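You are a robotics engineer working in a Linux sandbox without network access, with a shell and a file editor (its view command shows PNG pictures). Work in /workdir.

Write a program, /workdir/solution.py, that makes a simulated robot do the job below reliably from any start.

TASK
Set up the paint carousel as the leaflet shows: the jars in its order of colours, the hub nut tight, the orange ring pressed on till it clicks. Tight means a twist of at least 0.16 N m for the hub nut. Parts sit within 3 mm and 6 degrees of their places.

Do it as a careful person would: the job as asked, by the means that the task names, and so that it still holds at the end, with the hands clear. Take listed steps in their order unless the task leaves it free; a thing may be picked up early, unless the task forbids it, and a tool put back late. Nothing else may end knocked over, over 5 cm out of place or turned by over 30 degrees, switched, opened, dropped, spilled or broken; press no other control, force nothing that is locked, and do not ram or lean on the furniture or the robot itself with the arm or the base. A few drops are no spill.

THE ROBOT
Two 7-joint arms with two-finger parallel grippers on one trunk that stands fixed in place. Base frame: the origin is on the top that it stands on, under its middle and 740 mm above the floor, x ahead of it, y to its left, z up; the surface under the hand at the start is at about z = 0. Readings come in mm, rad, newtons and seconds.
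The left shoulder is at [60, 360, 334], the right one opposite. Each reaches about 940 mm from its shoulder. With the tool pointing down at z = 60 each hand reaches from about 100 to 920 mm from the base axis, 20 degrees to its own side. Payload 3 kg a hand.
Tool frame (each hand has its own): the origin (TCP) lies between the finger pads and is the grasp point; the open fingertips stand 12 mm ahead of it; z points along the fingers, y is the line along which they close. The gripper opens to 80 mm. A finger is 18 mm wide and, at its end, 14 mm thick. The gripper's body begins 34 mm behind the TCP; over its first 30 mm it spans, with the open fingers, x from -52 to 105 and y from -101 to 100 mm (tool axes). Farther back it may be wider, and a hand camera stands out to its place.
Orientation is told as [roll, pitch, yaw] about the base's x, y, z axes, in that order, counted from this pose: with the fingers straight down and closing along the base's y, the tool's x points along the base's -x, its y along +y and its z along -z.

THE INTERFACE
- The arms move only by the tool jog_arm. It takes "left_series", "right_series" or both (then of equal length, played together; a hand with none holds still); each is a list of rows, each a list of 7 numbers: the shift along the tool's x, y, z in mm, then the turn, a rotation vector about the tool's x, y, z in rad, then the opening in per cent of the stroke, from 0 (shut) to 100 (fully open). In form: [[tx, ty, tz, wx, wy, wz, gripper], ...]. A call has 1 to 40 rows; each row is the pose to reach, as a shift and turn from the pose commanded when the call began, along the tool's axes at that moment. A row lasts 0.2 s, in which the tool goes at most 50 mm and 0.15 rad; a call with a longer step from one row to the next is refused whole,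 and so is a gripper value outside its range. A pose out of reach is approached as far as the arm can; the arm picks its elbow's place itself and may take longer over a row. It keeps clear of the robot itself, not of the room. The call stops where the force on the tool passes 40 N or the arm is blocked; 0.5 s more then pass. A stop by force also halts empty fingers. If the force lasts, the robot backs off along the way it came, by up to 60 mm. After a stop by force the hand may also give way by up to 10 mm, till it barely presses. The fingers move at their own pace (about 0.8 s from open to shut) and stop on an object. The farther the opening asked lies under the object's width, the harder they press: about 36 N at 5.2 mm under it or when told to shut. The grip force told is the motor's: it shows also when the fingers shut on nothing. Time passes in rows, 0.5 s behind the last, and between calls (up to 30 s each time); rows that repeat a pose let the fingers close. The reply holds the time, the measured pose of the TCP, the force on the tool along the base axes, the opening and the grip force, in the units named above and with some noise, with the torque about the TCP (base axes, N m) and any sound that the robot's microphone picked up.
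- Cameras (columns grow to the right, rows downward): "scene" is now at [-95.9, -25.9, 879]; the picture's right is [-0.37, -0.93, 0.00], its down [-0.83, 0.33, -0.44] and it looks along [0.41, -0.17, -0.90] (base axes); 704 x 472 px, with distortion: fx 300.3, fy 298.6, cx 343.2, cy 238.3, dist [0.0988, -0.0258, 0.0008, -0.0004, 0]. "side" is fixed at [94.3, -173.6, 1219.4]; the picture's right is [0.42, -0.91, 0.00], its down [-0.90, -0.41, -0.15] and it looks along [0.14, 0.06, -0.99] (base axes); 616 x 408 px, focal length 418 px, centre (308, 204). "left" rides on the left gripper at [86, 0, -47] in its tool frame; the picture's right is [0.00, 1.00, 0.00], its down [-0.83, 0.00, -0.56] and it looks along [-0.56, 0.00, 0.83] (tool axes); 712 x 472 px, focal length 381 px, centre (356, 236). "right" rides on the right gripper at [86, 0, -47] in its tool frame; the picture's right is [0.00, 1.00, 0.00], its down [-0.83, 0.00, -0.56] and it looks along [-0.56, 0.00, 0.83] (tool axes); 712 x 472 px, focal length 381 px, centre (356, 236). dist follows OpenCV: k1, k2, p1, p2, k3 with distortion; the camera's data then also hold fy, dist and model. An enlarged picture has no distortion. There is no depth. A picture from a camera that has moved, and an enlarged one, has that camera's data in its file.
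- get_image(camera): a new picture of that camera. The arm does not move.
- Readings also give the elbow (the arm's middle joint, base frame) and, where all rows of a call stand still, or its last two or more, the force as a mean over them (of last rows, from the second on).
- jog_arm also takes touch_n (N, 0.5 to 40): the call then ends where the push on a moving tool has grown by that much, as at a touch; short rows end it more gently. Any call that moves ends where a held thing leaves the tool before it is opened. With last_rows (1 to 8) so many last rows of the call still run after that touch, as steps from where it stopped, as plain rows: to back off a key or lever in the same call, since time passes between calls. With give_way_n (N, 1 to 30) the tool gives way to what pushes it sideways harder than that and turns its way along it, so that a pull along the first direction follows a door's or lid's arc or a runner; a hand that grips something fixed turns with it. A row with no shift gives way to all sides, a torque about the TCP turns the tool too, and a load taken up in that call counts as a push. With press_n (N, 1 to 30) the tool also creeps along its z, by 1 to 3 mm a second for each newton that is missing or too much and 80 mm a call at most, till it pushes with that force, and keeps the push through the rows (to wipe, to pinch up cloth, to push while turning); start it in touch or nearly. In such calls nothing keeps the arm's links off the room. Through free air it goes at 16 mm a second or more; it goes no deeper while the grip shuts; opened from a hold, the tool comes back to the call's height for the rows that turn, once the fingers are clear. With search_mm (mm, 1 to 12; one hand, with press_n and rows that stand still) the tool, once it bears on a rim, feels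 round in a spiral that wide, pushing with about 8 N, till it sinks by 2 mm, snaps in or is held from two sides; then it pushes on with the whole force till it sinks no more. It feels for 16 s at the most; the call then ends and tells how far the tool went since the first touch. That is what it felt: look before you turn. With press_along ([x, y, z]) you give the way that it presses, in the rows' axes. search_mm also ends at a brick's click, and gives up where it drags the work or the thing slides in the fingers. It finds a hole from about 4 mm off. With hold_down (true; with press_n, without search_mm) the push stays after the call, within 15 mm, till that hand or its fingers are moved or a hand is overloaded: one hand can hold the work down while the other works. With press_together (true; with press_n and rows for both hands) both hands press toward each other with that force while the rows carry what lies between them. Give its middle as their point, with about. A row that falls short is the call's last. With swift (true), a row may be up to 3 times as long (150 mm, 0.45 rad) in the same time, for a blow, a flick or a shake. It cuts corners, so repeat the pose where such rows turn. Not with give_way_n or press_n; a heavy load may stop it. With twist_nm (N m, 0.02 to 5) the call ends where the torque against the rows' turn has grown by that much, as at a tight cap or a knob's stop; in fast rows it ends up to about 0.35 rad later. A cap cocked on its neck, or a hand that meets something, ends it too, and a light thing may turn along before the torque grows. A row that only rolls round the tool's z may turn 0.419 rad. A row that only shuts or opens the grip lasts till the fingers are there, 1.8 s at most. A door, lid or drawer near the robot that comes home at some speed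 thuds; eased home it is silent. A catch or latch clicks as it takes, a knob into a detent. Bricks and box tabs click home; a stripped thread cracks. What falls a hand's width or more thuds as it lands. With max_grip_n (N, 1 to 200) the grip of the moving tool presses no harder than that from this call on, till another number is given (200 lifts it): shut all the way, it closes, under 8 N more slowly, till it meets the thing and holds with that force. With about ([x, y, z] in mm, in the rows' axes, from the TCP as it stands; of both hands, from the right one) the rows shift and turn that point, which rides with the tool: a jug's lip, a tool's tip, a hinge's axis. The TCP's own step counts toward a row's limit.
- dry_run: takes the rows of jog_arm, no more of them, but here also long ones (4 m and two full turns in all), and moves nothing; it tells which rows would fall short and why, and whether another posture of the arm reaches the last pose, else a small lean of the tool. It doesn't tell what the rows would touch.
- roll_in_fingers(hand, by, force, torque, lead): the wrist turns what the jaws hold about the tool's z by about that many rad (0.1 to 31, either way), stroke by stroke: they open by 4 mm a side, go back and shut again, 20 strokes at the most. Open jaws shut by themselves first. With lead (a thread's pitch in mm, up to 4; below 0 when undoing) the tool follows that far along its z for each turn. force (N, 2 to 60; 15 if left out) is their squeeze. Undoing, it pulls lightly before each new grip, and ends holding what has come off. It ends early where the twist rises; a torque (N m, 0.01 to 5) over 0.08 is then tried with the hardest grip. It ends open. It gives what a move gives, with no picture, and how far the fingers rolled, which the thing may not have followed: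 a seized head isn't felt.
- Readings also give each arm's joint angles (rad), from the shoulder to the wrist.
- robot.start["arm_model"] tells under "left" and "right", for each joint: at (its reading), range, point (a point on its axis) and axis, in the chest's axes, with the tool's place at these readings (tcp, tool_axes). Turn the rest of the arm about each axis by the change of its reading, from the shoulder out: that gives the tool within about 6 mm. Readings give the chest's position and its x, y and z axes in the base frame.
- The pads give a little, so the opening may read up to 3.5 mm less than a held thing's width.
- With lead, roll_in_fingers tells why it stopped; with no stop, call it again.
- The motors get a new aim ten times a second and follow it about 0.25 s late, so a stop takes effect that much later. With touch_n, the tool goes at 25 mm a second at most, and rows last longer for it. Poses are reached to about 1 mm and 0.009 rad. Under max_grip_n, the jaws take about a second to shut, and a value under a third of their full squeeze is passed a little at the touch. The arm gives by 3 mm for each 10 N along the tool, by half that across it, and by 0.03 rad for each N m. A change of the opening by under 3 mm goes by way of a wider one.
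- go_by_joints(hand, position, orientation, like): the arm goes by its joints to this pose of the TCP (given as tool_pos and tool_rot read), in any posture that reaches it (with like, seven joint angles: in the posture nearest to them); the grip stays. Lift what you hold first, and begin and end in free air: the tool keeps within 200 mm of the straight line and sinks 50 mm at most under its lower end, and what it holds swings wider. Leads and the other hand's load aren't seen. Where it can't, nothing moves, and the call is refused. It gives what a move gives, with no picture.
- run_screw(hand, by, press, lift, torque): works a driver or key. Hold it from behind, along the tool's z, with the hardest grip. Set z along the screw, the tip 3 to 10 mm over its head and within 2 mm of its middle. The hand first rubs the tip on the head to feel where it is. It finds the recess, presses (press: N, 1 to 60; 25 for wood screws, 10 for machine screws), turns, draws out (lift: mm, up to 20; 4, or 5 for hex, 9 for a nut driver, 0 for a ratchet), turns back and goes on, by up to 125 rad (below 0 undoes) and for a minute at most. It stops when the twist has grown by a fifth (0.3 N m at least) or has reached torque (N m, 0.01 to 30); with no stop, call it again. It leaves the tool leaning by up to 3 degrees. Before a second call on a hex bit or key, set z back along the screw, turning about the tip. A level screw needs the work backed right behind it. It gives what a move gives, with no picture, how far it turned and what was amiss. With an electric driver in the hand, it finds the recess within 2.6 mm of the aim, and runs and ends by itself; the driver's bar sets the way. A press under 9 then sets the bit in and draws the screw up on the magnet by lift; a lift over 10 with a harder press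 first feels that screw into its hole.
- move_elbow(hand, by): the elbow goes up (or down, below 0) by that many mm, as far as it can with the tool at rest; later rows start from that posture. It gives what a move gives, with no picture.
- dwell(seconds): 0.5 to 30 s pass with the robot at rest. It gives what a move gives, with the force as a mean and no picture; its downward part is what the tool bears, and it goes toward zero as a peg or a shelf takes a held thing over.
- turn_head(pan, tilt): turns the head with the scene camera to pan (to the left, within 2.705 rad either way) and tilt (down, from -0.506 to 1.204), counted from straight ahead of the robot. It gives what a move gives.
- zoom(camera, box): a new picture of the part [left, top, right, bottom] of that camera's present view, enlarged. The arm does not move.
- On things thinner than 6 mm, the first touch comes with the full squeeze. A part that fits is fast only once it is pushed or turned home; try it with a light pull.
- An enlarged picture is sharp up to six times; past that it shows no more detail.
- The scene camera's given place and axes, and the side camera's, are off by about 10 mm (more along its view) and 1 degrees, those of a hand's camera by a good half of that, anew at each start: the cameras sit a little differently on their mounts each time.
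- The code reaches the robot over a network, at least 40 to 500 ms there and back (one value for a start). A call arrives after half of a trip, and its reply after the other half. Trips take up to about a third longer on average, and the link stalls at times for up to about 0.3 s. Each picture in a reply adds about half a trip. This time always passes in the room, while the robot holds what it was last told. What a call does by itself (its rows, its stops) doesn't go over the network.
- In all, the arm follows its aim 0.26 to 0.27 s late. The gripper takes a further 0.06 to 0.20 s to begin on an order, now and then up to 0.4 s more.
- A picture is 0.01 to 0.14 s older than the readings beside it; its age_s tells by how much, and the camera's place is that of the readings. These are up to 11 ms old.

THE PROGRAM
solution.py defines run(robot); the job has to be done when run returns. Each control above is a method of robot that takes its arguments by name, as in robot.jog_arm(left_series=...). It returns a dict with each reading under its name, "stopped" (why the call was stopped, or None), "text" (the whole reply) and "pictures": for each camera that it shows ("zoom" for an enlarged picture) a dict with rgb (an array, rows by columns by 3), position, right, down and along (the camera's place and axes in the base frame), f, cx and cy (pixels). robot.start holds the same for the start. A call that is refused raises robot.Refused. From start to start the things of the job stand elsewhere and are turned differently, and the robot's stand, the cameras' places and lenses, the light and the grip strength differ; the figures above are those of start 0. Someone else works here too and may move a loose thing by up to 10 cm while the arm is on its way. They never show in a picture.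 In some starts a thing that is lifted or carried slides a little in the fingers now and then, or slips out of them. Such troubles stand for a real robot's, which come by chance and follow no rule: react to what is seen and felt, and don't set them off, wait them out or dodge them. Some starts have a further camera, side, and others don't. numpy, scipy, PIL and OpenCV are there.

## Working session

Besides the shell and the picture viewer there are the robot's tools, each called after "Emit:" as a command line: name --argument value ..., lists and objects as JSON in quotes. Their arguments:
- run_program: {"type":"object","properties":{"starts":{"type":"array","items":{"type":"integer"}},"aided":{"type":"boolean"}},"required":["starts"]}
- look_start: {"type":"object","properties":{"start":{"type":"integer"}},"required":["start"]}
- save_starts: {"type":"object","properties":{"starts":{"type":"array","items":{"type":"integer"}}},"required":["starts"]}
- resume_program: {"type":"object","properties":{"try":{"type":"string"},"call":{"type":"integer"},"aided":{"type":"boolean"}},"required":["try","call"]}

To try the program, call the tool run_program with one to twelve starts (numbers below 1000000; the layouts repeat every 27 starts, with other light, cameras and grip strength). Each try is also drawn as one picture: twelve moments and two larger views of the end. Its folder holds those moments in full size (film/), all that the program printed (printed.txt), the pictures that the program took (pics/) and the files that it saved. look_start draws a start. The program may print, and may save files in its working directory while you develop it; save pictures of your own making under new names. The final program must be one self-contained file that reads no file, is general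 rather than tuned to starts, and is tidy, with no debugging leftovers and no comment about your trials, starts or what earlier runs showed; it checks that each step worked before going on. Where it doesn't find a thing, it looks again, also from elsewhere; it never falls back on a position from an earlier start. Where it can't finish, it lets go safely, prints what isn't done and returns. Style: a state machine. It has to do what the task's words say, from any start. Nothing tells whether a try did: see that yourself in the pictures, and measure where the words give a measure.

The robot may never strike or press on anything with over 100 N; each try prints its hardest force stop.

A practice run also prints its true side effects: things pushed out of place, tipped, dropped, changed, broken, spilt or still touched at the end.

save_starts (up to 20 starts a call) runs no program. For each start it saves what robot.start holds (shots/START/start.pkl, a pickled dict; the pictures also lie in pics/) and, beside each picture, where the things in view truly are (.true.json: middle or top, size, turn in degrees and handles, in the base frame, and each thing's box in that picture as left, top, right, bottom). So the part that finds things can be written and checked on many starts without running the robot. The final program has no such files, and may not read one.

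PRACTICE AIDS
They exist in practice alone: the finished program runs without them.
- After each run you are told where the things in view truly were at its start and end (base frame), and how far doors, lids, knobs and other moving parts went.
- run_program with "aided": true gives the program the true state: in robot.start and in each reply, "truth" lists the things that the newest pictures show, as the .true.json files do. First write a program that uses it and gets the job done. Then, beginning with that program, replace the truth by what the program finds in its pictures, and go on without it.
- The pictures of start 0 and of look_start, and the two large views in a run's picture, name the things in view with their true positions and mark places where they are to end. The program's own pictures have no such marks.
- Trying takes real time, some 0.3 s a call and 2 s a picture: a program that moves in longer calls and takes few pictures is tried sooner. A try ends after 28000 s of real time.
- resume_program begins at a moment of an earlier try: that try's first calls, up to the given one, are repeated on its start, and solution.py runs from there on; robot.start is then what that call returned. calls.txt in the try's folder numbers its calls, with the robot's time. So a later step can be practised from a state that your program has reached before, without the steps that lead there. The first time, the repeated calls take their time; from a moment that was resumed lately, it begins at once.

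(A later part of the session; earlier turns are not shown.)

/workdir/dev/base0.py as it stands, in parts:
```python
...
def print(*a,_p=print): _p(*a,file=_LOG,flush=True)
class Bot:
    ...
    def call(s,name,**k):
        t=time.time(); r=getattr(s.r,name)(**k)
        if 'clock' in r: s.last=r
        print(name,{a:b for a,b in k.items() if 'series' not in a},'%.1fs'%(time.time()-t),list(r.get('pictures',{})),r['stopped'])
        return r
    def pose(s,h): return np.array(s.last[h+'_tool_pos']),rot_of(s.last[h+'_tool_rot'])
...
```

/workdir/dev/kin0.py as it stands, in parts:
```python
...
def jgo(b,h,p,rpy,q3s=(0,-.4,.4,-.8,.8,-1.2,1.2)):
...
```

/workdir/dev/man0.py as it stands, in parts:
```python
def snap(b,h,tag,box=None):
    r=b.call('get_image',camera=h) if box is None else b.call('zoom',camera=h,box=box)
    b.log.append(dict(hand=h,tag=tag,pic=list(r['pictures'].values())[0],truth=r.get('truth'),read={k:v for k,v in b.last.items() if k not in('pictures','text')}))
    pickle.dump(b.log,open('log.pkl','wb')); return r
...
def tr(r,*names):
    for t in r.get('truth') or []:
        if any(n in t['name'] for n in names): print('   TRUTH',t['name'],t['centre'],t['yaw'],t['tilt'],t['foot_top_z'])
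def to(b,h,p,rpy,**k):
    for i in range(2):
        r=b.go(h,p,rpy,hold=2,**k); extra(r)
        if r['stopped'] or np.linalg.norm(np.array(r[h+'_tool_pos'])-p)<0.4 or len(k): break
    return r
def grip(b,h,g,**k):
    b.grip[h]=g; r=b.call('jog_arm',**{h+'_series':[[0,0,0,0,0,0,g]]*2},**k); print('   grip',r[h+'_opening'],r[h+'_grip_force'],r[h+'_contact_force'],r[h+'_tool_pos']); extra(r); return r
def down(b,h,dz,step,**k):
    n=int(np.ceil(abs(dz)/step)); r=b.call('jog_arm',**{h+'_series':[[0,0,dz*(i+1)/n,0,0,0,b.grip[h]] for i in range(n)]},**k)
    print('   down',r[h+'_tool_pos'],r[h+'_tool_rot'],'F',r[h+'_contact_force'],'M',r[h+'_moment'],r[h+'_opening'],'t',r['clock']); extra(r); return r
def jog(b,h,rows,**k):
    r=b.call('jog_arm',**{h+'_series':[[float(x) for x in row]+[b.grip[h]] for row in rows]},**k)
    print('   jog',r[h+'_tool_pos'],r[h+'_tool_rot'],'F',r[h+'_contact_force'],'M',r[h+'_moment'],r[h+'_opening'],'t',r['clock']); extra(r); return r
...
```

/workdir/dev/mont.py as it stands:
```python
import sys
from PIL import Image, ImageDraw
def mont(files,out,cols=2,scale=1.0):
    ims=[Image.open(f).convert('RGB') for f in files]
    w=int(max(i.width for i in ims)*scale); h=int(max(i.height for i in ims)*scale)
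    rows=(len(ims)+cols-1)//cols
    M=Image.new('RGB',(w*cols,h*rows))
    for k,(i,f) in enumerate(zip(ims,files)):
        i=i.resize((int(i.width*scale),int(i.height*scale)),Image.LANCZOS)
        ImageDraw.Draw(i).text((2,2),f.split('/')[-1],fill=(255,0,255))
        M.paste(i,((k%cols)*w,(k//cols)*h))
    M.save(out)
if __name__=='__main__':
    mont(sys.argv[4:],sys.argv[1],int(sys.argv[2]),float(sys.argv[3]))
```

```bash
cd /workdir; grep -v "^jog_arm\|^get_im\|EXTRA .'left_mean" runs/015_start0/log.txt; tail -3 runs/015_start0/calls.txt
```

```text
   jog [319.9, -160.1, 110.6] [-0.001, 0.003, -1.499] F [-1.4, -3.8, 1.4] M [0.01, -0.01, -0.01] 31.1 t 105.9
q7 0.552 1.984
   grip 44.2 0.0 [-0.4, -0.8, 0.2] [320.0, -159.9, 109.6]
   down [320.0, -159.9, 112.7] [-0.002, 0.004, -1.496] F [-0.3, -0.2, 0.0] M [-0.04, -0.03, 0.0] 44.2 t 108.4
   jog [320.2, -159.6, 112.7] [-0.002, -0.005, 3.112] F [-0.4, -0.7, 0.7] M [-0.01, -0.02, -0.03] 44.2 t 111.5
   grip 31.1 28.4 [0.3, 0.0, 0.2] [320.2, -159.9, 112.6]
   jog [319.9, -159.6, 111.8] [0.002, 0.0, -1.499] F [-0.2, -1.3, 3.4] M [-0.01, 0.02, 0.04] 31.1 t 117.9
q7 -2.436 1.99 total 5.8580000000000005
   grip 44.0 0.1 [0.0, -0.1, -0.4] [319.9, -159.9, 111.0]
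   jog [319.9, -159.6, 111.5] [-0.005, -0.004, 3.108] F [0.4, -0.2, 0.9] M [-0.02, -0.01, -0.02] 44.0 t 122.3
   grip 31.6 28.5 [0.6, -0.3, -0.6] [319.9, -160.1, 111.5]
   jog [320.0, -160.2, 110.5] [0.001, 0.0, -1.497] F [0.2, 0.2, 0.2] M [0.0, 0.01, 0.02] 31.6 t 128.6
q7 -2.438 1.991 total 10.287
   grip 43.5 0.1 [0.0, 0.4, -0.4] [320.0, -160.2, 110.5]
   jog [320.2, -160.1, 109.8] [-0.002, -0.002, 3.11] F [1.1, 0.0, -0.2] M [-0.01, 0.02, 0.01] 43.5 t 133.3
   grip 31.8 28.1 [0.6, 0.2, 0.8] [320.3, -159.9, 109.8]
   jog [320.0, -159.7, 108.8] [0.0, -0.002, -1.501] F [-0.3, 1.4, 3.8] M [0.0, 0.03, 0.04] 31.8 t 139.5
q7 -2.438 2.005 total 14.73
   grip 43.7 0.1 [0.5, 0.8, -0.4] [320.0, -159.7, 108.8]
   jog [319.7, -159.9, 107.8] [-0.004, -0.002, 3.114] F [0.6, 0.1, -1.1] M [-0.03, 0.02, 0.02] 43.7 t 144.4
   grip 31.3 27.9 [0.2, -1.2, 0.4] [319.8, -160.1, 108.0]
   jog [320.1, -160.2, 106.9] [0.002, 0.0, -1.499] F [-1.6, -1.2, 4.6] M [0.02, -0.03, 0.05] 31.3 t 150.7
q7 -2.45 2.009 total 19.189
   grip 44.6 0.1 [-0.1, 0.0, -0.3] [320.1, -160.2, 106.8]
   jog [320.1, -159.9, 105.7] [-0.002, -0.004, 3.11] F [0.6, 0.1, -0.2] M [0.01, -0.01, -0.01] 44.6 t 155.6
   grip 30.6 28.8 [-0.8, 0.5, -0.8] [320.2, -160.0, 105.6]
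   jog [319.9, -160.0, 105.0] [0.002, 0.0, -1.502] F [-0.5, -0.4, 3.9] M [0.05, 0.01, -0.01] 30.6 t 161.9
q7 -2.454 2.021 total 23.664
   grip 43.7 0.1 [-0.8, 0.0, -0.2] [319.9, -160.0, 104.9]
   jog [319.5, -159.3, 103.7] [-0.002, -0.005, 3.11] F [-0.3, 0.4, -0.3] M [-0.06, 0.0, -0.01] 43.7 t 166.9
   grip 31.0 28.1 [0.3, -3.1, 0.0] [319.3, -160.1, 103.5]
   jog [319.9, -160.7, 102.6] [0.002, 0.0, -1.499] F [0.3, -6.5, 5.0] M [0.06, 0.03, -0.05] 31.0 t 173.1
q7 -2.459 2.033 total 28.156000000000002
   grip 44.1 0.0 [0.7, 0.2, 0.5] [319.9, -160.7, 102.5]
   jog [319.9, -159.6, 101.5] [-0.002, -0.001, 3.11] F [-0.2, -0.2, 0.3] M [0.02, 0.03, -0.01] 44.1 t 178.1
   grip 31.8 28.7 [0.1, -1.2, 0.7] [319.9, -159.9, 101.6]
   jog [320.0, -159.9, 101.2] [0.0, 0.0, 0.793] F [0.0, -0.2, -0.2] M [-0.01, -0.03, -0.01] 31.8 t 182.9
   EXTRA ['stopped in row 10 (right hand): the torque grew by the amount asked; the commanded pose is now the measured one']
q7 -2.459 -0.194 total 30.421000000000003
   TRUTH turntable [320.0, -160.0, 73.0] -91.0 0 [57.0, 89.0]
   jog [320.0, -159.9, 101.2] [0.0, 0.0, 0.785] F [0.8, 0.8, 0.9] M [0.02, -0.01, -0.11] 31.8 t 184.3
   EXTRA ['stopped in row 3 (right hand): the torque grew by the amount asked; the commanded pose is now the measured one']
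q7 -0.194 -0.185
dwell {'seconds': 0.5} 1.8s [] None
[-0.01, 0.0, -0.04]
   TRUTH turntable [320.0, -160.0, 73.0] -91.0 0 [57.0, 89.0]
   jog [320.0, -159.9, 101.2] [0.0, 0.0, 0.779] F [0.6, 0.4, -1.0] M [0.04, -0.03, -0.11] 31.8 t 186.9
   EXTRA ['stopped in row 2 (right hand): the torque grew by the amount asked; the commanded pose is now the measured one']
q7 -0.187 -0.178
dwell {'seconds': 0.5} 1.9s [] None
[-0.01, -0.06, -0.05]
   TRUTH turntable [320.0, -160.0, 73.0] -91.0 0 [57.0, 89.0]
   jog [320.0, -159.9, 101.2] [0.0, 0.0, 0.773] F [0.2, 0.9, -0.5] M [0.02, 0.06, -0.04] 31.8 t 189.5
   EXTRA ['stopped in row 2 (right hand): the torque grew by the amount asked; the commanded pose is now the measured one']
q7 -0.18 -0.173
dwell {'seconds': 0.5} 1.8s [] None
[0.02, 0.02, -0.05]
   TRUTH turntable [320.0, -160.0, 73.0] -91.0 0 [57.0, 89.0]
99 189.5 s jog_arm
100 190.8 s dwell
101 191.0 s get_image
```

```bash
cd /workdir; cat > dev/e9.py <<'E'
def run(robot):
    b=Bot(robot); h='right'; b.grip[h]=0
    def turn(a,step=0.4,dz=0,**k):
        n=int(np.ceil(abs(a)/step)); return jog(b,h,[[0,0,dz*(i+1)/n,0,0,a*(i+1)/n] for i in range(n)],**k)
    total=0
    q7=lambda:b.last[h+'_joint angles'][6]
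    q0=q7(); turn(1.5,0.2,press_n=3,twist_nm=0.12); total+=abs(q7()-q0); print('q7',q0,q7())
    for i in range(10):
        grip(b,h,55)
        z=b.pose(h)[0][2]; zn=max(89,97-1.5*total/6.283)+18
        turn(-4.6,dz=z-zn)
        grip(b,h,0,max_grip_n=30)
        q0=q7(); r=turn(4.6,0.25,dz=1.1,twist_nm=0.1); total+=abs(q7()-q0); print('q7',q0,q7(),'total',total)
        if r['stopped']: break
    tr(snap(b,h,'nut'),'turn')
    for i in range(14):
        r=jog(b,h,[[0,0,0,0,0,0.015]]*3); print('q7',q7())
        if i%3==2: tr(snap(b,h,'nut'),'turn')
    for i in range(8):
        r=jog(b,h,[[0,0,0,0,0,0.06]]*3); print('q7',q7())
    tr(snap(b,h,'nut'),'turn')
E
cat dev/base0.py dev/kin0.py dev/man0.py dev/e9.py > solution.py
```

```text
(no output)
```

Emit:
resume_program --try "013_start0" --call 61 --aided true

```text
start 0: the program ran to its end; ended at 224 s after 61 calls; force stops 0; side effects: carousel nut is still touched; picture: runs/016_start0/film.png
truly, at the start (base frame, mm): thrust bearing middle [94.0, -160.0, 6.0], turned 36.0 degrees; turntable middle [321.0, -549.0, 16.0], turned 112.0 degrees; red paint jar middle [86.0, 46.0, 21.0], turned 6.0 degrees; orange paint jar middle [241.0, 78.0, 21.0], turned -119.0 degrees; yellow paint jar middle [392.0, 331.0, 21.0], turned 142.0 degrees; green paint jar middle [301.0, 149.0, 21.0], turned 138.0 degrees; teal paint jar middle [438.0, 85.0, 21.0], turned 11.0 degrees; blue paint jar middle [361.0, 38.0, 21.0], turned -153.0 degrees; purple paint jar middle [325.0, -32.0, 21.0], turned -44.0 degrees; pink paint jar middle [482.0, -85.0, 21.0], turned -102.0 degrees; brown paint jar middle [170.0, 20.0, 21.0], turned 125.0 degrees; black paint jar middle [202.0, 152.0, 21.0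], turned 160.0 degrees; grey paint jar middle [387.0, 245.0, 21.0], turned 169.0 degrees; white paint jar middle [216.0, -163.0, 21.0], turned 16.0 degrees; rinse cup middle [512.0, 5.0, 28.0], turned -110.0 degrees; brush scrubber middle [419.0, -37.0, 24.0], turned 84.0 degrees
truly, at the end (base frame, mm): turntable middle [320.0, -160.0, 73.0], turned -89.0 degrees; red paint jar middle [86.0, 46.0, 21.0], turned 6.0 degrees; orange paint jar middle [241.0, 78.0, 21.0], turned -119.0 degrees; yellow paint jar middle [392.0, 331.0, 21.0], turned 142.0 degrees; green paint jar middle [301.0, 149.0, 21.0], turned 138.0 degrees; teal paint jar middle [438.0, 85.0, 21.0], turned 11.0 degrees; blue paint jar middle [361.0, 38.0, 21.0], turned -153.0 degrees; purple paint jar middle [325.0, -32.0, 21.0], turned -44.0 degrees; pink paint jar middle [482.0, -85.0, 21.0], turned -102.0 degrees; brown paint jar middle [170.0, 20.0, 21.0], turned 125.0 degrees; black paint jar middle [202.0, 152.0, 21.0], turned 160.0 degrees; grey paint jar middle [387.0, 245.0, 21.0], turned 169.0 degrees; white paint jar middle [216.0, -163.0, 21.0], turned 16.0 degrees; rinse cup middle [512.0, 5.0, 28.0], turned -110.0 degrees; brush scrubber middle [419.0, -37.0, 24.0], turned 84.0 degrees; blotting block middle [486.0, -235.0, 13.0], turned 34.0 degrees
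```

```bash
cd /workdir; grep -v "^jog_arm\|^get_im\|EXTRA .'left_mean force: [^']*', 'right_mean force: [^']*'.$" runs/016_start0/log.txt | cut -c1-150| tail -75; tail -3 runs/016_start0/calls.txt
```

```text
   jog [320.2, -159.6, 111.4] [-0.002, -0.002, 3.108] F [0.3, 0.5, 0.8] M [0.0, -0.04, 0.01] 43.4 t 143.5
   grip 31.5 28.8 [-0.3, 0.0, 0.1] [320.2, -159.9, 111.4]
   jog [319.8, -159.9, 110.4] [0.002, 0.0, -1.496] F [-0.4, 0.3, 0.9] M [-0.02, 0.01, -0.06] 31.5 t 149.8
q7 -2.445 1.979 total 19.086
   grip 44.3 0.0 [-1.2, 0.3, 0.6] [319.8, -159.9, 110.3]
   jog [320.3, -159.1, 110.7] [-0.001, 0.0, 3.112] F [0.1, 0.5, 0.5] M [-0.01, 0.0, -0.02] 44.3 t 154.2
   grip 30.6 28.0 [-0.2, -1.9, -0.5] [320.2, -159.9, 110.6]
   jog [319.9, -159.8, 109.6] [0.0, 0.0, -1.496] F [0.8, -0.8, 0.5] M [-0.02, 0.01, -0.04] 30.6 t 160.5
q7 -2.44 1.984 total 23.509999999999998
   grip 43.7 0.1 [0.5, -0.5, 0.2] [319.9, -159.8, 109.5]
   jog [320.0, -160.1, 109.4] [-0.003, -0.002, 3.112] F [-0.4, -0.9, -0.3] M [0.01, -0.02, 0.02] 43.7 t 164.9
   grip 31.1 28.5 [-0.2, 0.0, -0.5] [320.0, -160.0, 109.7]
   jog [320.1, -159.9, 108.8] [0.0, 0.002, -1.497] F [0.1, 0.3, -0.4] M [0.0, -0.05, -0.04] 31.0 t 171.2
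q7 -2.452 1.983 total 27.945
   grip 43.9 0.1 [-0.2, 0.2, 0.3] [320.1, -159.9, 108.7]
   jog [320.3, -159.3, 108.0] [-0.002, -0.002, 3.11] F [-0.1, -1.0, 0.2] M [-0.01, -0.03, 0.01] 43.9 t 175.7
   grip 31.4 28.3 [-0.2, -2.5, 1.6] [320.0, -160.1, 108.0]
   jog [320.2, -160.0, 107.2] [0.002, 0.002, -1.499] F [0.0, 0.7, -0.7] M [0.01, -0.02, -0.03] 31.4 t 181.9
q7 -2.45 1.993 total 32.388
   grip 44.5 0.1 [-0.1, 1.4, -0.5] [320.2, -160.0, 107.1]
   jog [320.4, -159.5, 107.3] [-0.005, -0.003, 3.112] F [-0.3, -0.2, 0.5] M [-0.04, -0.01, 0.01] 44.5 t 186.4
   grip 31.5 28.8 [-0.3, 1.0, -0.2] [320.3, -160.1, 107.2]
   jog [319.8, -159.8, 106.6] [0.0, 0.0, -0.544] F [-1.7, -0.1, -0.2] M [-0.01, 0.04, 0.01] 31.5 t 192.1
   EXTRA ['stopped in row 17 (right hand): the torque grew by the amount asked; the commanded pose is now the measured one']
q7 -2.464 1.084 total 35.936
   TRUTH turntable [320.0, -160.0, 73.0] -89.0 0 [57.0, 89.0]
   jog [319.8, -159.8, 106.6] [0.002, 0.0, -0.551] F [-0.2, -0.8, -0.7] M [0.01, -0.01, 0.18] 31.5 t 193.8
q7 1.089
   jog [319.8, -159.8, 106.6] [0.003, 0.0, -0.565] F [-0.3, -1.3, 0.8] M [0.03, -0.06, 0.11] 31.5 t 195.2
q7 1.1
   jog [319.8, -159.8, 106.6] [0.006, -0.002, -0.579] F [-0.3, -1.1, -0.2] M [0.01, -0.06, 0.17] 31.5 t 196.5
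q7 1.11
   TRUTH turntable [320.0, -160.0, 73.0] -89.0 0 [57.0, 89.0]
   jog [319.8, -159.8, 106.6] [0.003, -0.003, -0.595] F [-0.1, -0.1, -1.2] M [-0.03, -0.04, 0.17] 31.5 t 198.2
q7 1.134
   jog [319.8, -159.8, 106.6] [0.005, -0.004, -0.607] F [-0.4, -0.7, 0.6] M [0.04, -0.04, 0.16] 31.5 t 199.5
q7 1.145
   jog [319.8, -159.8, 106.6] [0.005, -0.004, -0.627] F [-0.2, 0.1, 0.3] M [0.02, -0.07, 0.17] 31.5 t 200.8
q7 1.162
   TRUTH turntable [320.0, -160.0, 73.0] -89.0 0 [57.0, 89.0]
   jog [319.8, -159.8, 106.6] [0.0, 0.002, -0.642] F [-0.4, -1.0, 0.0] M [0.03, -0.06, 0.17] 31.5 t 202.5
q7 1.173
   jog [319.8, -159.8, 106.6] [0.002, 0.002, -0.655] F [0.1, -0.3, -0.2] M [0.06, -0.05, 0.18] 31.5 t 203.8
q7 1.182
   jog [319.8, -159.8, 106.6] [0.005, 0.002, -0.667] F [-0.1, -0.7, -0.1] M [0.06, -0.02, 0.17] 31.5 t 205.2
q7 1.192
   TRUTH turntable [320.0, -160.0, 73.0] -89.0 0 [57.0, 89.0]
   jog [319.7, -159.7, 106.7] [0.0, -0.002, -0.686] F [-0.7, -0.2, 0.6] M [-0.02, 0.06, 0.18] 31.5 t 206.9
q7 1.22
   jog [319.6, -159.6, 106.7] [0.0, -0.002, -0.7] F [-0.9, 0.2, 0.6] M [0.01, -0.02, 0.2] 31.5 t 208.2
q7 1.236
   jog [319.5, -159.5, 106.7] [0.0, -0.002, -0.716] F [0.4, -0.2, 0.3] M [-0.01, 0.03, 0.17] 31.5 t 209.6
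q7 1.251
   TRUTH turntable [320.0, -160.0, 73.0] -89.0 0 [57.0, 89.0]
   jog [319.6, -159.5, 106.7] [0.0, -0.002, -0.731] F [0.5, -0.2, -0.1] M [-0.01, 0.04, 0.16] 31.3 t 211.2
q7 1.267
   jog [319.7, -159.6, 106.7] [0.0, 0.0, -0.745] F [-2.3, 1.3, 0.9] M [0.03, -0.01, 0.09] 31.3 t 212.6
q7 1.278
   jog [319.8, -159.7, 106.6] [0.0, -0.002, -0.812] F [0.1, -0.8, -0.5] M [0.01, -0.02, 0.04] 30.9 t 213.9
q7 1.342
   jog [319.8, -159.6, 106.6] [0.0, 0.0, -0.871] F [0.0, 0.3, -0.9] M [-0.02, -0.02, 0.1] 30.7 t 215.2
q7 1.4
   jog [319.8, -159.6, 106.6] [0.0, 0.0, -0.927] F [0.0, 0.6, 0.1] M [-0.01, 0.03, 0.18] 30.7 t 216.6
q7 1.454
   jog [319.8, -159.6, 106.6] [0.0, 0.0, -0.984] F [0.2, 0.4, 0.5] M [0.02, 0.02, 0.26] 30.7 t 217.9
q7 1.508
   jog [319.8, -159.6, 106.6] [-0.002, 0.0, -1.045] F [0.3, -0.3, 1.1] M [0.0, 0.0, 0.22] 30.7 t 219.2
q7 1.566
   jog [319.8, -159.5, 106.6] [-0.002, 0.0, -1.101] F [-0.7, -0.8, 0.8] M [0.03, -0.02, 0.46] 30.7 t 220.6
q7 1.618
   jog [319.6, -159.3, 106.4] [0.0, 0.002, -1.161] F [-0.2, 1.0, -0.7] M [0.02, -0.11, 0.44] 30.8 t 221.9
q7 1.674
   jog [319.8, -159.8, 106.3] [0.0, 0.002, -1.218] F [-2.7, -0.7, 1.1] M [-0.01, 0.0, 0.41] 31.1 t 223.2
q7 1.728
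   TRUTH turntable [320.0, -160.0, 73.0] -89.0 0 [57.0, 89.0]
120 221.9 s jog_arm
121 223.2 s jog_arm
122 223.4 s get_image
```

```bash
cd /workdir; grep -n "192.1" runs/016_start0/calls.txt; cat > dev/e9.py <<'E'
def run(robot):
    b=Bot(robot); h='right'; b.grip[h]=0
    q7=lambda:b.last[h+'_joint angles'][6]
    box=[250,330,464,472]
    snap(b,h,'nut',box)
    grip(b,h,0,max_grip_n=200)
    for i in range(3):
        r=jog(b,h,[[0,0,0,0,0,0.04*k] for k in range(1,21)],twist_nm=0.28); print('q7',q7()); snap(b,h,'nut',box)
        r=b.call('dwell',seconds=0.5); print(r[h+'_moment'])
    for i in range(8):
        r=jog(b,h,[[0,0,0,0,0,-0.08]]*2); print('q7',q7())
        if i%2: snap(b,h,'nut',box)
    for i in range(24):
        r=jog(b,h,[[0,0,0,0,0,0.08]]*2); print('q7',q7())
        if i%6==5: snap(b,h,'nut',box)
E
cat dev/base0.py dev/kin0.py dev/man0.py dev/e9.py > solution.py
```

```text
94:94 192.1 s jog_arm
```

Emit:
resume_program --try "016_start0" --call 94 --aided true

```text
start 0: the program ran to its end; ended at 246 s after 51 calls; force stops 0; side effects: carousel nut is still touched; picture: runs/017_start0/film.png
truly, at the start (base frame, mm): thrust bearing middle [94.0, -160.0, 6.0], turned 36.0 degrees; turntable middle [321.0, -549.0, 16.0], turned 112.0 degrees; red paint jar middle [86.0, 46.0, 21.0], turned 6.0 degrees; orange paint jar middle [241.0, 78.0, 21.0], turned -119.0 degrees; yellow paint jar middle [392.0, 331.0, 21.0], turned 142.0 degrees; green paint jar middle [301.0, 149.0, 21.0], turned 138.0 degrees; teal paint jar middle [438.0, 85.0, 21.0], turned 11.0 degrees; blue paint jar middle [361.0, 38.0, 21.0], turned -153.0 degrees; purple paint jar middle [325.0, -32.0, 21.0], turned -44.0 degrees; pink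 paint jar middle [482.0, -85.0, 21.0], turned -102.0 degrees; brown paint jar middle [170.0, 20.0, 21.0], turned 125.0 degrees; black paint jar middle [202.0, 152.0, 21.0], turned 160.0 degrees; grey paint jar middle [387.0, 245.0, 21.0], turned 169.0 degrees; white paint jar middle [216.0, -163.0, 21.0], turned 16.0 degrees; rinse cup middle [512.0, 5.0, 28.0], turned -110.0 degrees; brush scrubber middle [419.0, -37.0, 24.0], turned 84.0 degrees
truly, at the end (base frame, mm): turntable middle [320.0, -160.0, 73.0], turned -89.0 degrees; red paint jar middle [86.0, 46.0, 21.0], turned 6.0 degrees; orange paint jar middle [241.0, 78.0, 21.0], turned -119.0 degrees; yellow paint jar middle [392.0, 331.0, 21.0], turned 142.0 degrees; green paint jar middle [301.0, 149.0, 21.0], turned 138.0 degrees; teal paint jar middle [438.0, 85.0, 21.0], turned 11.0 degrees; blue paint jar middle [361.0, 38.0, 21.0], turned -153.0 degrees; purple paint jar middle [325.0, -32.0, 21.0], turned -44.0 degrees; pink paint jar middle [482.0, -85.0, 21.0], turned -102.0 degrees; brown paint jar middle [170.0, 20.0, 21.0], turned 125.0 degrees; black paint jar middle [202.0, 152.0, 21.0], turned 160.0 degrees; grey paint jar middle [387.0, 245.0, 21.0], turned 169.0 degrees; rinse cup middle [512.0, 5.0, 28.0], turned -110.0 degrees; brush scrubber middle [419.0, -37.0, 24.0], turned 84.0 degrees; blotting block middle [486.0, -235.0, 13.0], turned 34.0 degrees; hub nut middle [320.0, -160.0, 98.0], turned 132.0 degrees
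```

```bash
cd /workdir; grep -v "^jog_arm\|^get_im\|^q7\|EXTRA .'left_mean force: [^']*', 'right_mean force: [^']*'.$" runs/017_start0/log.txt | cut -c1-150| tail -75; python3 dev/mont.py v/a.png 4 0.5 runs/017_start0/pics/*.png
```

```text
zoom {'camera': 'right', 'box': [250, 330, 464, 472]} 0.9s ['zoom'] None
   grip 31.2 36.1 [-0.5, 0.4, 0.1] [319.9, -159.9, 105.9]
   jog [319.9, -159.7, 105.9] [0.0, -0.002, -0.976] F [-0.2, 0.4, 0.0] M [-0.03, -0.03, -0.06] 30.5 t 198.6
   EXTRA ['stopped in row 12 (right hand): the torque grew by the amount asked; the commanded pose is now the measured one']
zoom {'camera': 'right', 'box': [250, 330, 464, 472]} 1.1s ['zoom'] None
dwell {'seconds': 0.5} 1.1s [] None
[0.01, -0.02, -0.15]
   jog [319.9, -159.7, 105.9] [0.0, -0.002, -1.011] F [-0.6, -0.4, 0.8] M [-0.02, -0.01, -0.27] 30.5 t 201.3
   EXTRA ['stopped in row 3 (right hand): the torque grew by the amount asked; the commanded pose is now the measured one']
zoom {'camera': 'right', 'box': [250, 330, 464, 472]} 1.1s ['zoom'] None
dwell {'seconds': 0.5} 1.1s [] None
[0.0, 0.01, -0.33]
   jog [319.9, -159.7, 105.8] [0.0, -0.002, -1.045] F [0.1, 1.5, -0.3] M [-0.01, 0.0, -0.29] 30.5 t 204.1
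   EXTRA ['stopped in row 3 (right hand): the torque grew by the amount asked; the commanded pose is now the measured one']
zoom {'camera': 'right', 'box': [250, 330, 464, 472]} 1.1s ['zoom'] None
dwell {'seconds': 0.5} 1.1s [] None
[-0.01, -0.01, -0.27]
   jog [319.9, -159.7, 105.9] [0.0, -0.002, -0.96] F [0.0, 0.9, -0.6] M [-0.01, -0.01, -0.23] 30.5 t 206.8
   jog [319.9, -159.7, 105.9] [0.0, -0.002, -0.883] F [-0.1, 0.1, 0.6] M [-0.01, -0.03, -0.2] 30.5 t 207.9
zoom {'camera': 'right', 'box': [250, 330, 464, 472]} 1.0s ['zoom'] None
   jog [319.9, -159.7, 105.9] [0.0, -0.002, -0.801] F [0.1, 0.1, 0.1] M [0.02, 0.03, -0.15] 30.5 t 209.4
   jog [319.8, -159.8, 105.9] [0.0, -0.002, -0.716] F [0.1, 0.3, -0.2] M [0.0, -0.03, -0.06] 30.5 t 210.5
zoom {'camera': 'right', 'box': [250, 330, 464, 472]} 1.1s ['zoom'] None
   jog [319.8, -159.8, 105.9] [0.0, -0.001, -0.637] F [-0.3, 0.2, 0.6] M [0.02, 0.01, -0.03] 30.5 t 212.0
   jog [319.8, -159.8, 105.9] [0.0, -0.002, -0.557] F [0.1, 0.7, 0.1] M [0.03, -0.01, -0.03] 30.5 t 213.1
zoom {'camera': 'right', 'box': [250, 330, 464, 472]} 1.0s ['zoom'] None
   jog [319.8, -159.8, 106.0] [0.0, -0.002, -0.475] F [-0.2, -1.4, 0.8] M [0.07, -0.02, 0.02] 30.5 t 214.6
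   jog [319.8, -159.9, 106.0] [0.0, -0.001, -0.393] F [-0.7, 0.2, -0.3] M [-0.01, 0.02, 0.01] 30.5 t 215.7
zoom {'camera': 'right', 'box': [250, 330, 464, 472]} 1.0s ['zoom'] None
   jog [319.8, -159.8, 106.0] [0.0, -0.002, -0.473] F [0.0, -0.2, -0.2] M [0.0, -0.01, -0.04] 30.5 t 217.2
   jog [319.8, -159.8, 105.9] [0.0, -0.002, -0.557] F [0.0, -0.5, -0.1] M [0.03, 0.03, -0.01] 30.5 t 218.3
   jog [319.8, -159.8, 105.9] [0.0, -0.002, -0.632] F [-0.2, -0.4, -0.5] M [0.0, 0.0, -0.02] 30.5 t 219.4
   jog [319.8, -159.8, 105.9] [0.0, -0.002, -0.708] F [-0.7, -0.1, -0.5] M [-0.01, 0.01, 0.08] 30.5 t 220.6
   jog [319.9, -159.8, 105.9] [0.002, -0.002, -0.79] F [-0.1, -0.3, 0.5] M [0.02, -0.02, 0.15] 30.5 t 221.7
   jog [319.9, -159.7, 105.9] [0.003, -0.002, -0.866] F [-0.1, 1.1, 0.9] M [0.07, -0.03, 0.09] 30.5 t 222.8
zoom {'camera': 'right', 'box': [250, 330, 464, 472]} 1.1s ['zoom'] None
   jog [319.9, -159.7, 105.9] [0.005, -0.002, -0.944] F [0.3, -0.3, 0.2] M [0.0, 0.0, 0.21] 30.5 t 224.3
   jog [319.9, -159.7, 105.8] [0.005, -0.002, -1.029] F [-0.2, 0.1, 0.3] M [-0.02, 0.02, 0.26] 30.5 t 225.4
   jog [319.9, -159.6, 105.8] [0.005, -0.005, -1.098] F [-0.8, 0.4, 0.5] M [-0.03, 0.01, 0.48] 30.5 t 226.5
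   jog [319.5, -159.3, 105.9] [0.0, -0.003, -1.176] F [-0.7, 1.1, -0.3] M [-0.05, 0.08, 0.5] 31.0 t 227.7
   jog [319.6, -159.5, 105.9] [0.0, -0.003, -1.26] F [-0.4, -0.9, 0.3] M [-0.06, 0.0, 0.41] 31.5 t 228.8
   jog [319.6, -159.3, 105.8] [0.0, -0.003, -1.344] F [-0.9, -1.0, 0.3] M [0.02, -0.03, 0.35] 31.5 t 230.0
zoom {'camera': 'right', 'box': [250, 330, 464, 472]} 1.0s ['zoom'] None
   jog [319.6, -159.0, 105.8] [0.0, -0.004, -1.428] F [0.6, 0.1, -0.7] M [-0.04, 0.01, 0.26] 31.6 t 231.4
   jog [319.8, -160.0, 105.8] [0.0, -0.003, -1.511] F [-0.5, -1.9, 0.4] M [0.03, 0.03, 0.1] 31.4 t 232.5
   jog [319.8, -159.7, 105.7] [0.0, -0.003, -1.592] F [0.0, 2.2, 0.8] M [0.03, -0.02, 0.03] 30.6 t 233.7
   jog [319.8, -159.5, 105.7] [0.0, -0.004, -1.653] F [1.3, 2.1, -0.4] M [0.02, 0.02, 0.51] 30.9 t 234.8
   jog [320.2, -159.6, 105.7] [0.0, 0.0, -1.74] F [0.6, 0.0, 0.8] M [0.01, 0.06, 0.42] 31.4 t 236.7
   jog [320.1, -160.0, 105.8] [0.002, 0.003, -1.826] F [4.9, 1.8, 0.6] M [0.03, 0.05, 0.35] 31.5 t 237.9
zoom {'camera': 'right', 'box': [250, 330, 464, 472]} 1.0s ['zoom'] None
   jog [320.2, -159.8, 106.0] [0.002, -0.002, -1.904] F [5.7, -0.3, -0.3] M [0.08, 0.03, 0.26] 31.7 t 239.3
   jog [320.2, -160.0, 106.1] [0.0, 0.0, -1.988] F [5.5, 1.7, 0.0] M [0.06, 0.06, 0.1] 31.1 t 240.5
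   jog [320.1, -160.1, 106.2] [0.0, 0.002, -2.073] F [3.4, -0.2, -0.2] M [-0.01, -0.05, 0.01] 30.8 t 241.6
   jog [320.2, -160.0, 106.2] [-0.002, 0.004, -2.143] F [3.3, 1.2, 0.8] M [0.05, 0.03, 0.29] 30.7 t 242.7
   jog [320.0, -159.9, 106.5] [-0.002, 0.0, -2.213] F [1.5, -0.7, -0.8] M [0.01, 0.02, 0.45] 31.0 t 243.8
   jog [320.0, -160.0, 106.9] [0.0, 0.003, -2.304] F [1.2, -1.1, -0.2] M [0.07, 0.12, 0.36] 31.4 t 245.2
zoom {'camera': 'right', 'box': [250, 330, 464, 472]} 1.0s ['zoom'] None
```

View /workdir/v/a.png

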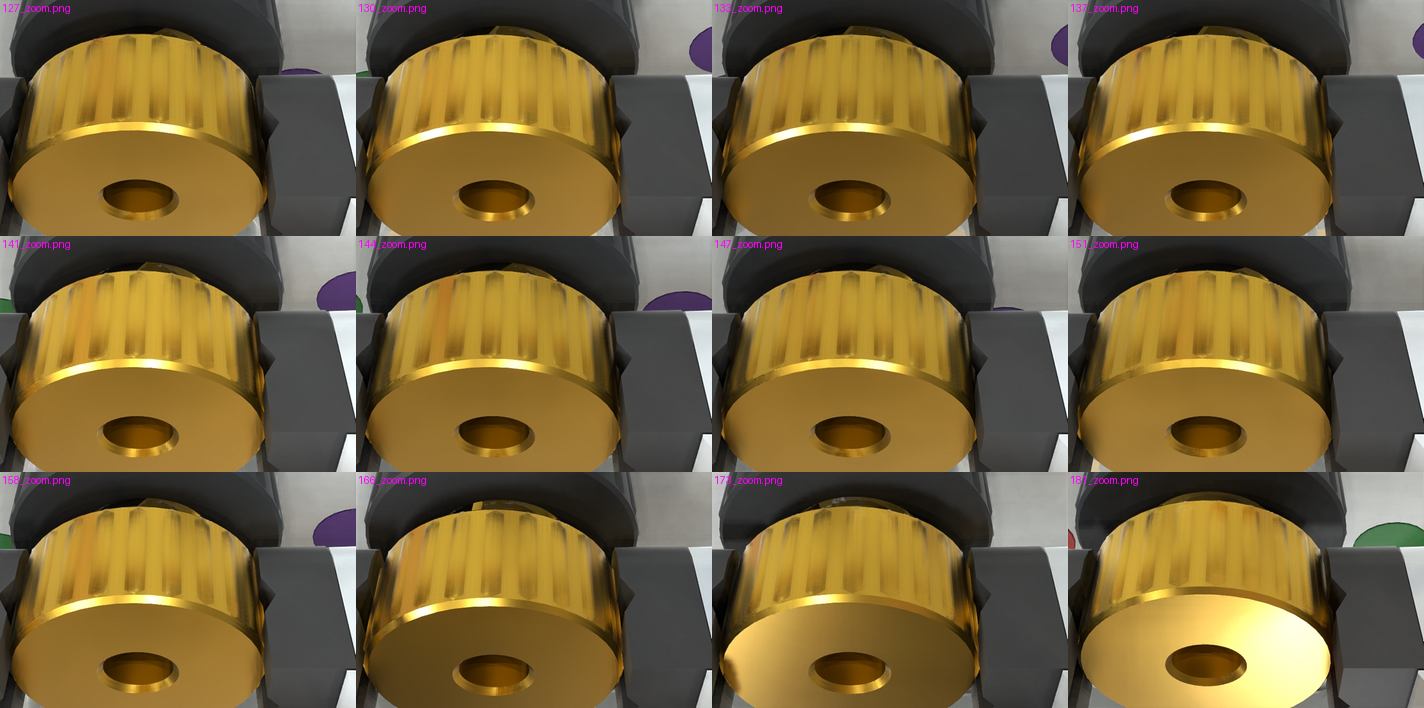

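```bash
cd /workdir
ls runs/003_start0/pics runs/002_start0/pics | tr '\n' ' '; python3 - <<'E'
from PIL import Image
im=Image.open('v/leaf.png'); print(im.size)
a=im.crop((90,500,380,700)).resize((870,600),Image.LANCZOS); b=im.crop((712,720,980,900)).resize((893,600),Image.LANCZOS)
o=Image.new('RGB',(1763,600)); o.paste(a,(0,0)); o.paste(b,(870,0)); o.save('v/a.png')
E
```

```text
runs/002_start0/pics: 000_left.json 000_left.png 000_right.json 000_right.png 000_scene.json 000_scene.png 000_side.json 000_side.png 001_zoom.json 001_zoom.png 002_zoom.json 002_zoom.png 003_zoom.json 003_zoom.png 004_zoom.json 004_zoom.png 005_zoom.json 005_zoom.png 006_zoom.json 006_zoom.png  runs/003_start0/pics: 000_left.json 000_left.png 000_right.json 000_right.png 000_scene.json 000_scene.png 000_side.json 000_side.png 005_zoom.json 005_zoom.png 007_zoom.json 007_zoom.png 010_zoom.json 010_zoom.png 012_zoom.json 012_zoom.png 015_zoom.json 015_zoom.png 018_right.json 018_right.png (1424, 944)
```

View /workdir/v/a.png

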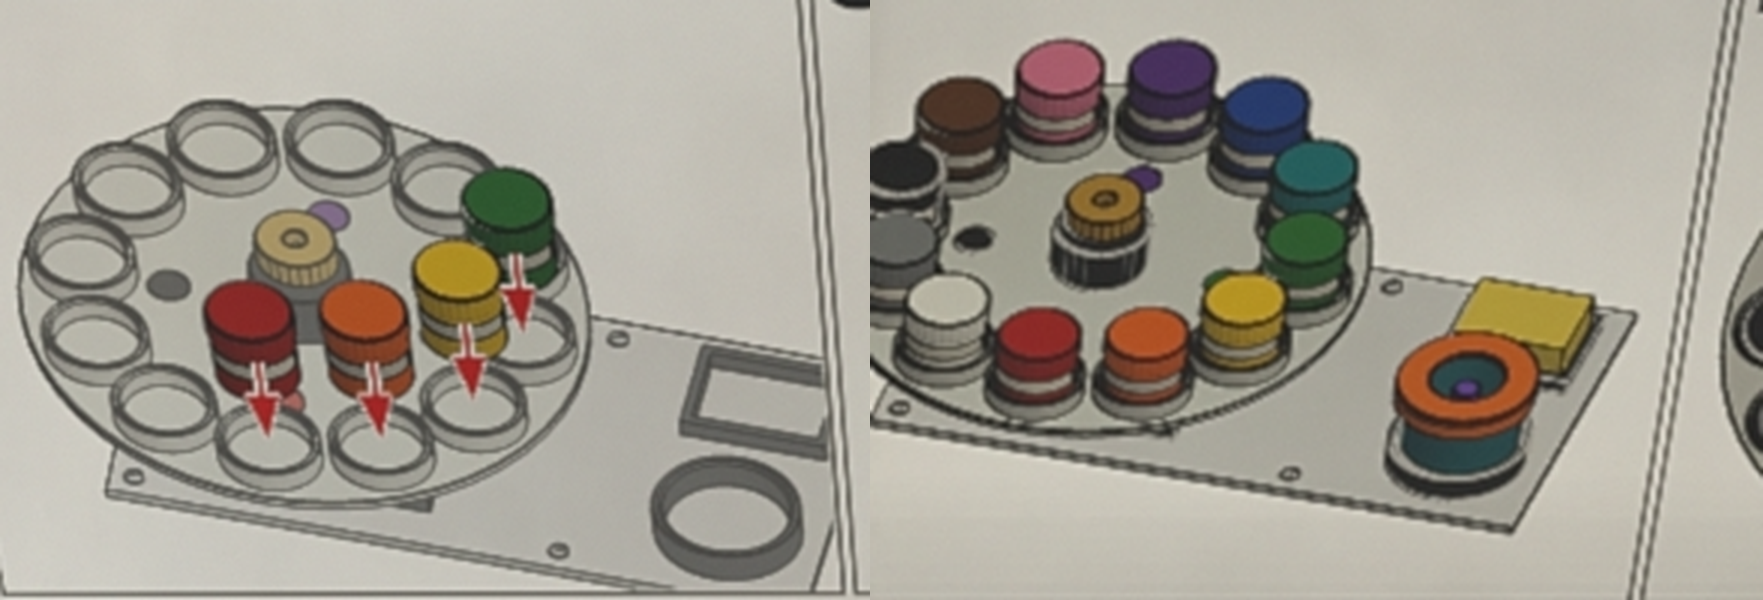

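```bash
cd /workdir; cat > dev/e9.py <<'E'
def run(robot):
    b=Bot(robot); h='right'; b.grip[h]=0; b.grip['left']=100
    grip(b,h,60); down(b,h,-100,30); jgo(b,h,[300,-780,410],[0,0,-1.05])
    h='left'
    def pick(xy,z,yaw,op,force,name):
        jgo(b,h,[*xy,190],[0,0,yaw]); to(b,h,[*xy,z+45],[0,0,yaw],grip=op); to(b,h,[*xy,z],[0,0,yaw],step=12)
        grip(b,h,0,max_grip_n=force); down(b,h,z-190,30); tr(snap(b,h,name+' held'),name)
    def put(xy,z,yaw,op,name,hover=22,press=6):
        jgo(b,h,[*xy,190],[0,0,yaw]); to(b,h,[*xy,z+hover+15],[0,0,yaw]); tr(snap(b,h,name+' over'),name)
        r=down(b,h,hover+17,2,touch_n=4)
        if r[h+'_tool_pos'][2]>z+1.5: r=jog(b,h,[[0]*6]*8,press_n=press)
        if r[h+'_tool_pos'][2]>z+1.5: r=jog(b,h,[[0]*6]*5,press_n=press,search_mm=5)
        tr(snap(b,h,name+' in'),name)
        grip(b,h,op); down(b,h,b.pose(h)[0][2]-190,30); tr(snap(b,h,name+' done'),name)
    a0=np.radians(181)
    for name,xy,k,off in (('orange',(241,78),1,0),('green',(301,149),3,1.5),('blue',(361,38),2,3)):
        a=a0+k*np.pi/6; s=np.array([320,-160])+88*np.array([np.cos(a),np.sin(a)])+[off,0]
        pick(xy,34,0,65,20,name); put(s,62+34,a-np.pi*1.5,60,name,hover=12)
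    pick((486,-235),22,np.radians(34),70,10,'blot')
E
cat dev/base0.py dev/kin0.py dev/man0.py dev/e9.py > solution.py
```

```text
(no output)
```

Emit:
resume_program --try "016_start0" --call 122 --aided true

```text
start 0: the program ran to its end; ended at 314 s after 54 calls; force stops 0; side effects: carousel sponge is still touched; picture: runs/018_start0/film.png
truly, at the start (base frame, mm): thrust bearing middle [94.0, -160.0, 6.0], turned 36.0 degrees; turntable middle [321.0, -549.0, 16.0], turned 112.0 degrees; red paint jar middle [86.0, 46.0, 21.0], turned 6.0 degrees; orange paint jar middle [241.0, 78.0, 21.0], turned -119.0 degrees; yellow paint jar middle [392.0, 331.0, 21.0], turned 142.0 degrees; green paint jar middle [301.0, 149.0, 21.0], turned 138.0 degrees; teal paint jar middle [438.0, 85.0, 21.0], turned 11.0 degrees; blue paint jar middle [361.0, 38.0, 21.0], turned -153.0 degrees; purple paint jar middle [325.0, -32.0, 21.0], turned -44.0 degrees; pink paint jar middle [482.0, -85.0, 21.0], turned -102.0 degrees; brown paint jar middle [170.0, 20.0, 21.0], turned 125.0 degrees; black paint jar middle [202.0, 152.0, 21.0], turned 160.0 degrees; grey paint jar middle [387.0, 245.0, 21.0], turned 169.0 degrees; white paint jar middle [216.0, -163.0, 21.0], turned 16.0 degrees; rinse cup middle [512.0, 5.0, 28.0], turned -110.0 degrees; brush scrubber middle [419.0, -37.0, 24.0], turned 84.0 degrees
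truly, at the end (base frame, mm): turntable middle [320.0, -160.0, 73.0], turned -87.0 degrees; red paint jar middle [86.0, 46.0, 21.0], turned 6.0 degrees; orange paint jar middle [246.0, -208.0, 82.0], turned -175.0 degrees; yellow paint jar middle [392.0, 331.0, 21.0], turned 142.0 degrees; green paint jar middle [324.0, -248.0, 82.0], turned 139.0 degrees; teal paint jar middle [438.0, 85.0, 21.0], turned 11.0 degrees; blue paint jar middle [279.0, -238.0, 82.0], turned 178.0 degrees; purple paint jar middle [325.0, -32.0, 21.0], turned -44.0 degrees; pink paint jar middle [482.0, -85.0, 21.0], turned -102.0 degrees; brown paint jar middle [170.0, 20.0, 21.0], turned 125.0 degrees; black paint jar middle [202.0, 152.0, 21.0], turned 160.0 degrees; grey paint jar middle [387.0, 245.0, 21.0], turned 169.0 degrees; white paint jar middle [216.0, -163.0, 21.0], turned 16.0 degrees; rinse cup middle [512.0, 5.0, 28.0], turned -110.0 degrees; brush scrubber middle [419.0, -37.0, 24.0], turned 84.0 degrees; blotting block middle [486.0, -235.0, 171.0], turned 34.0 degrees
```

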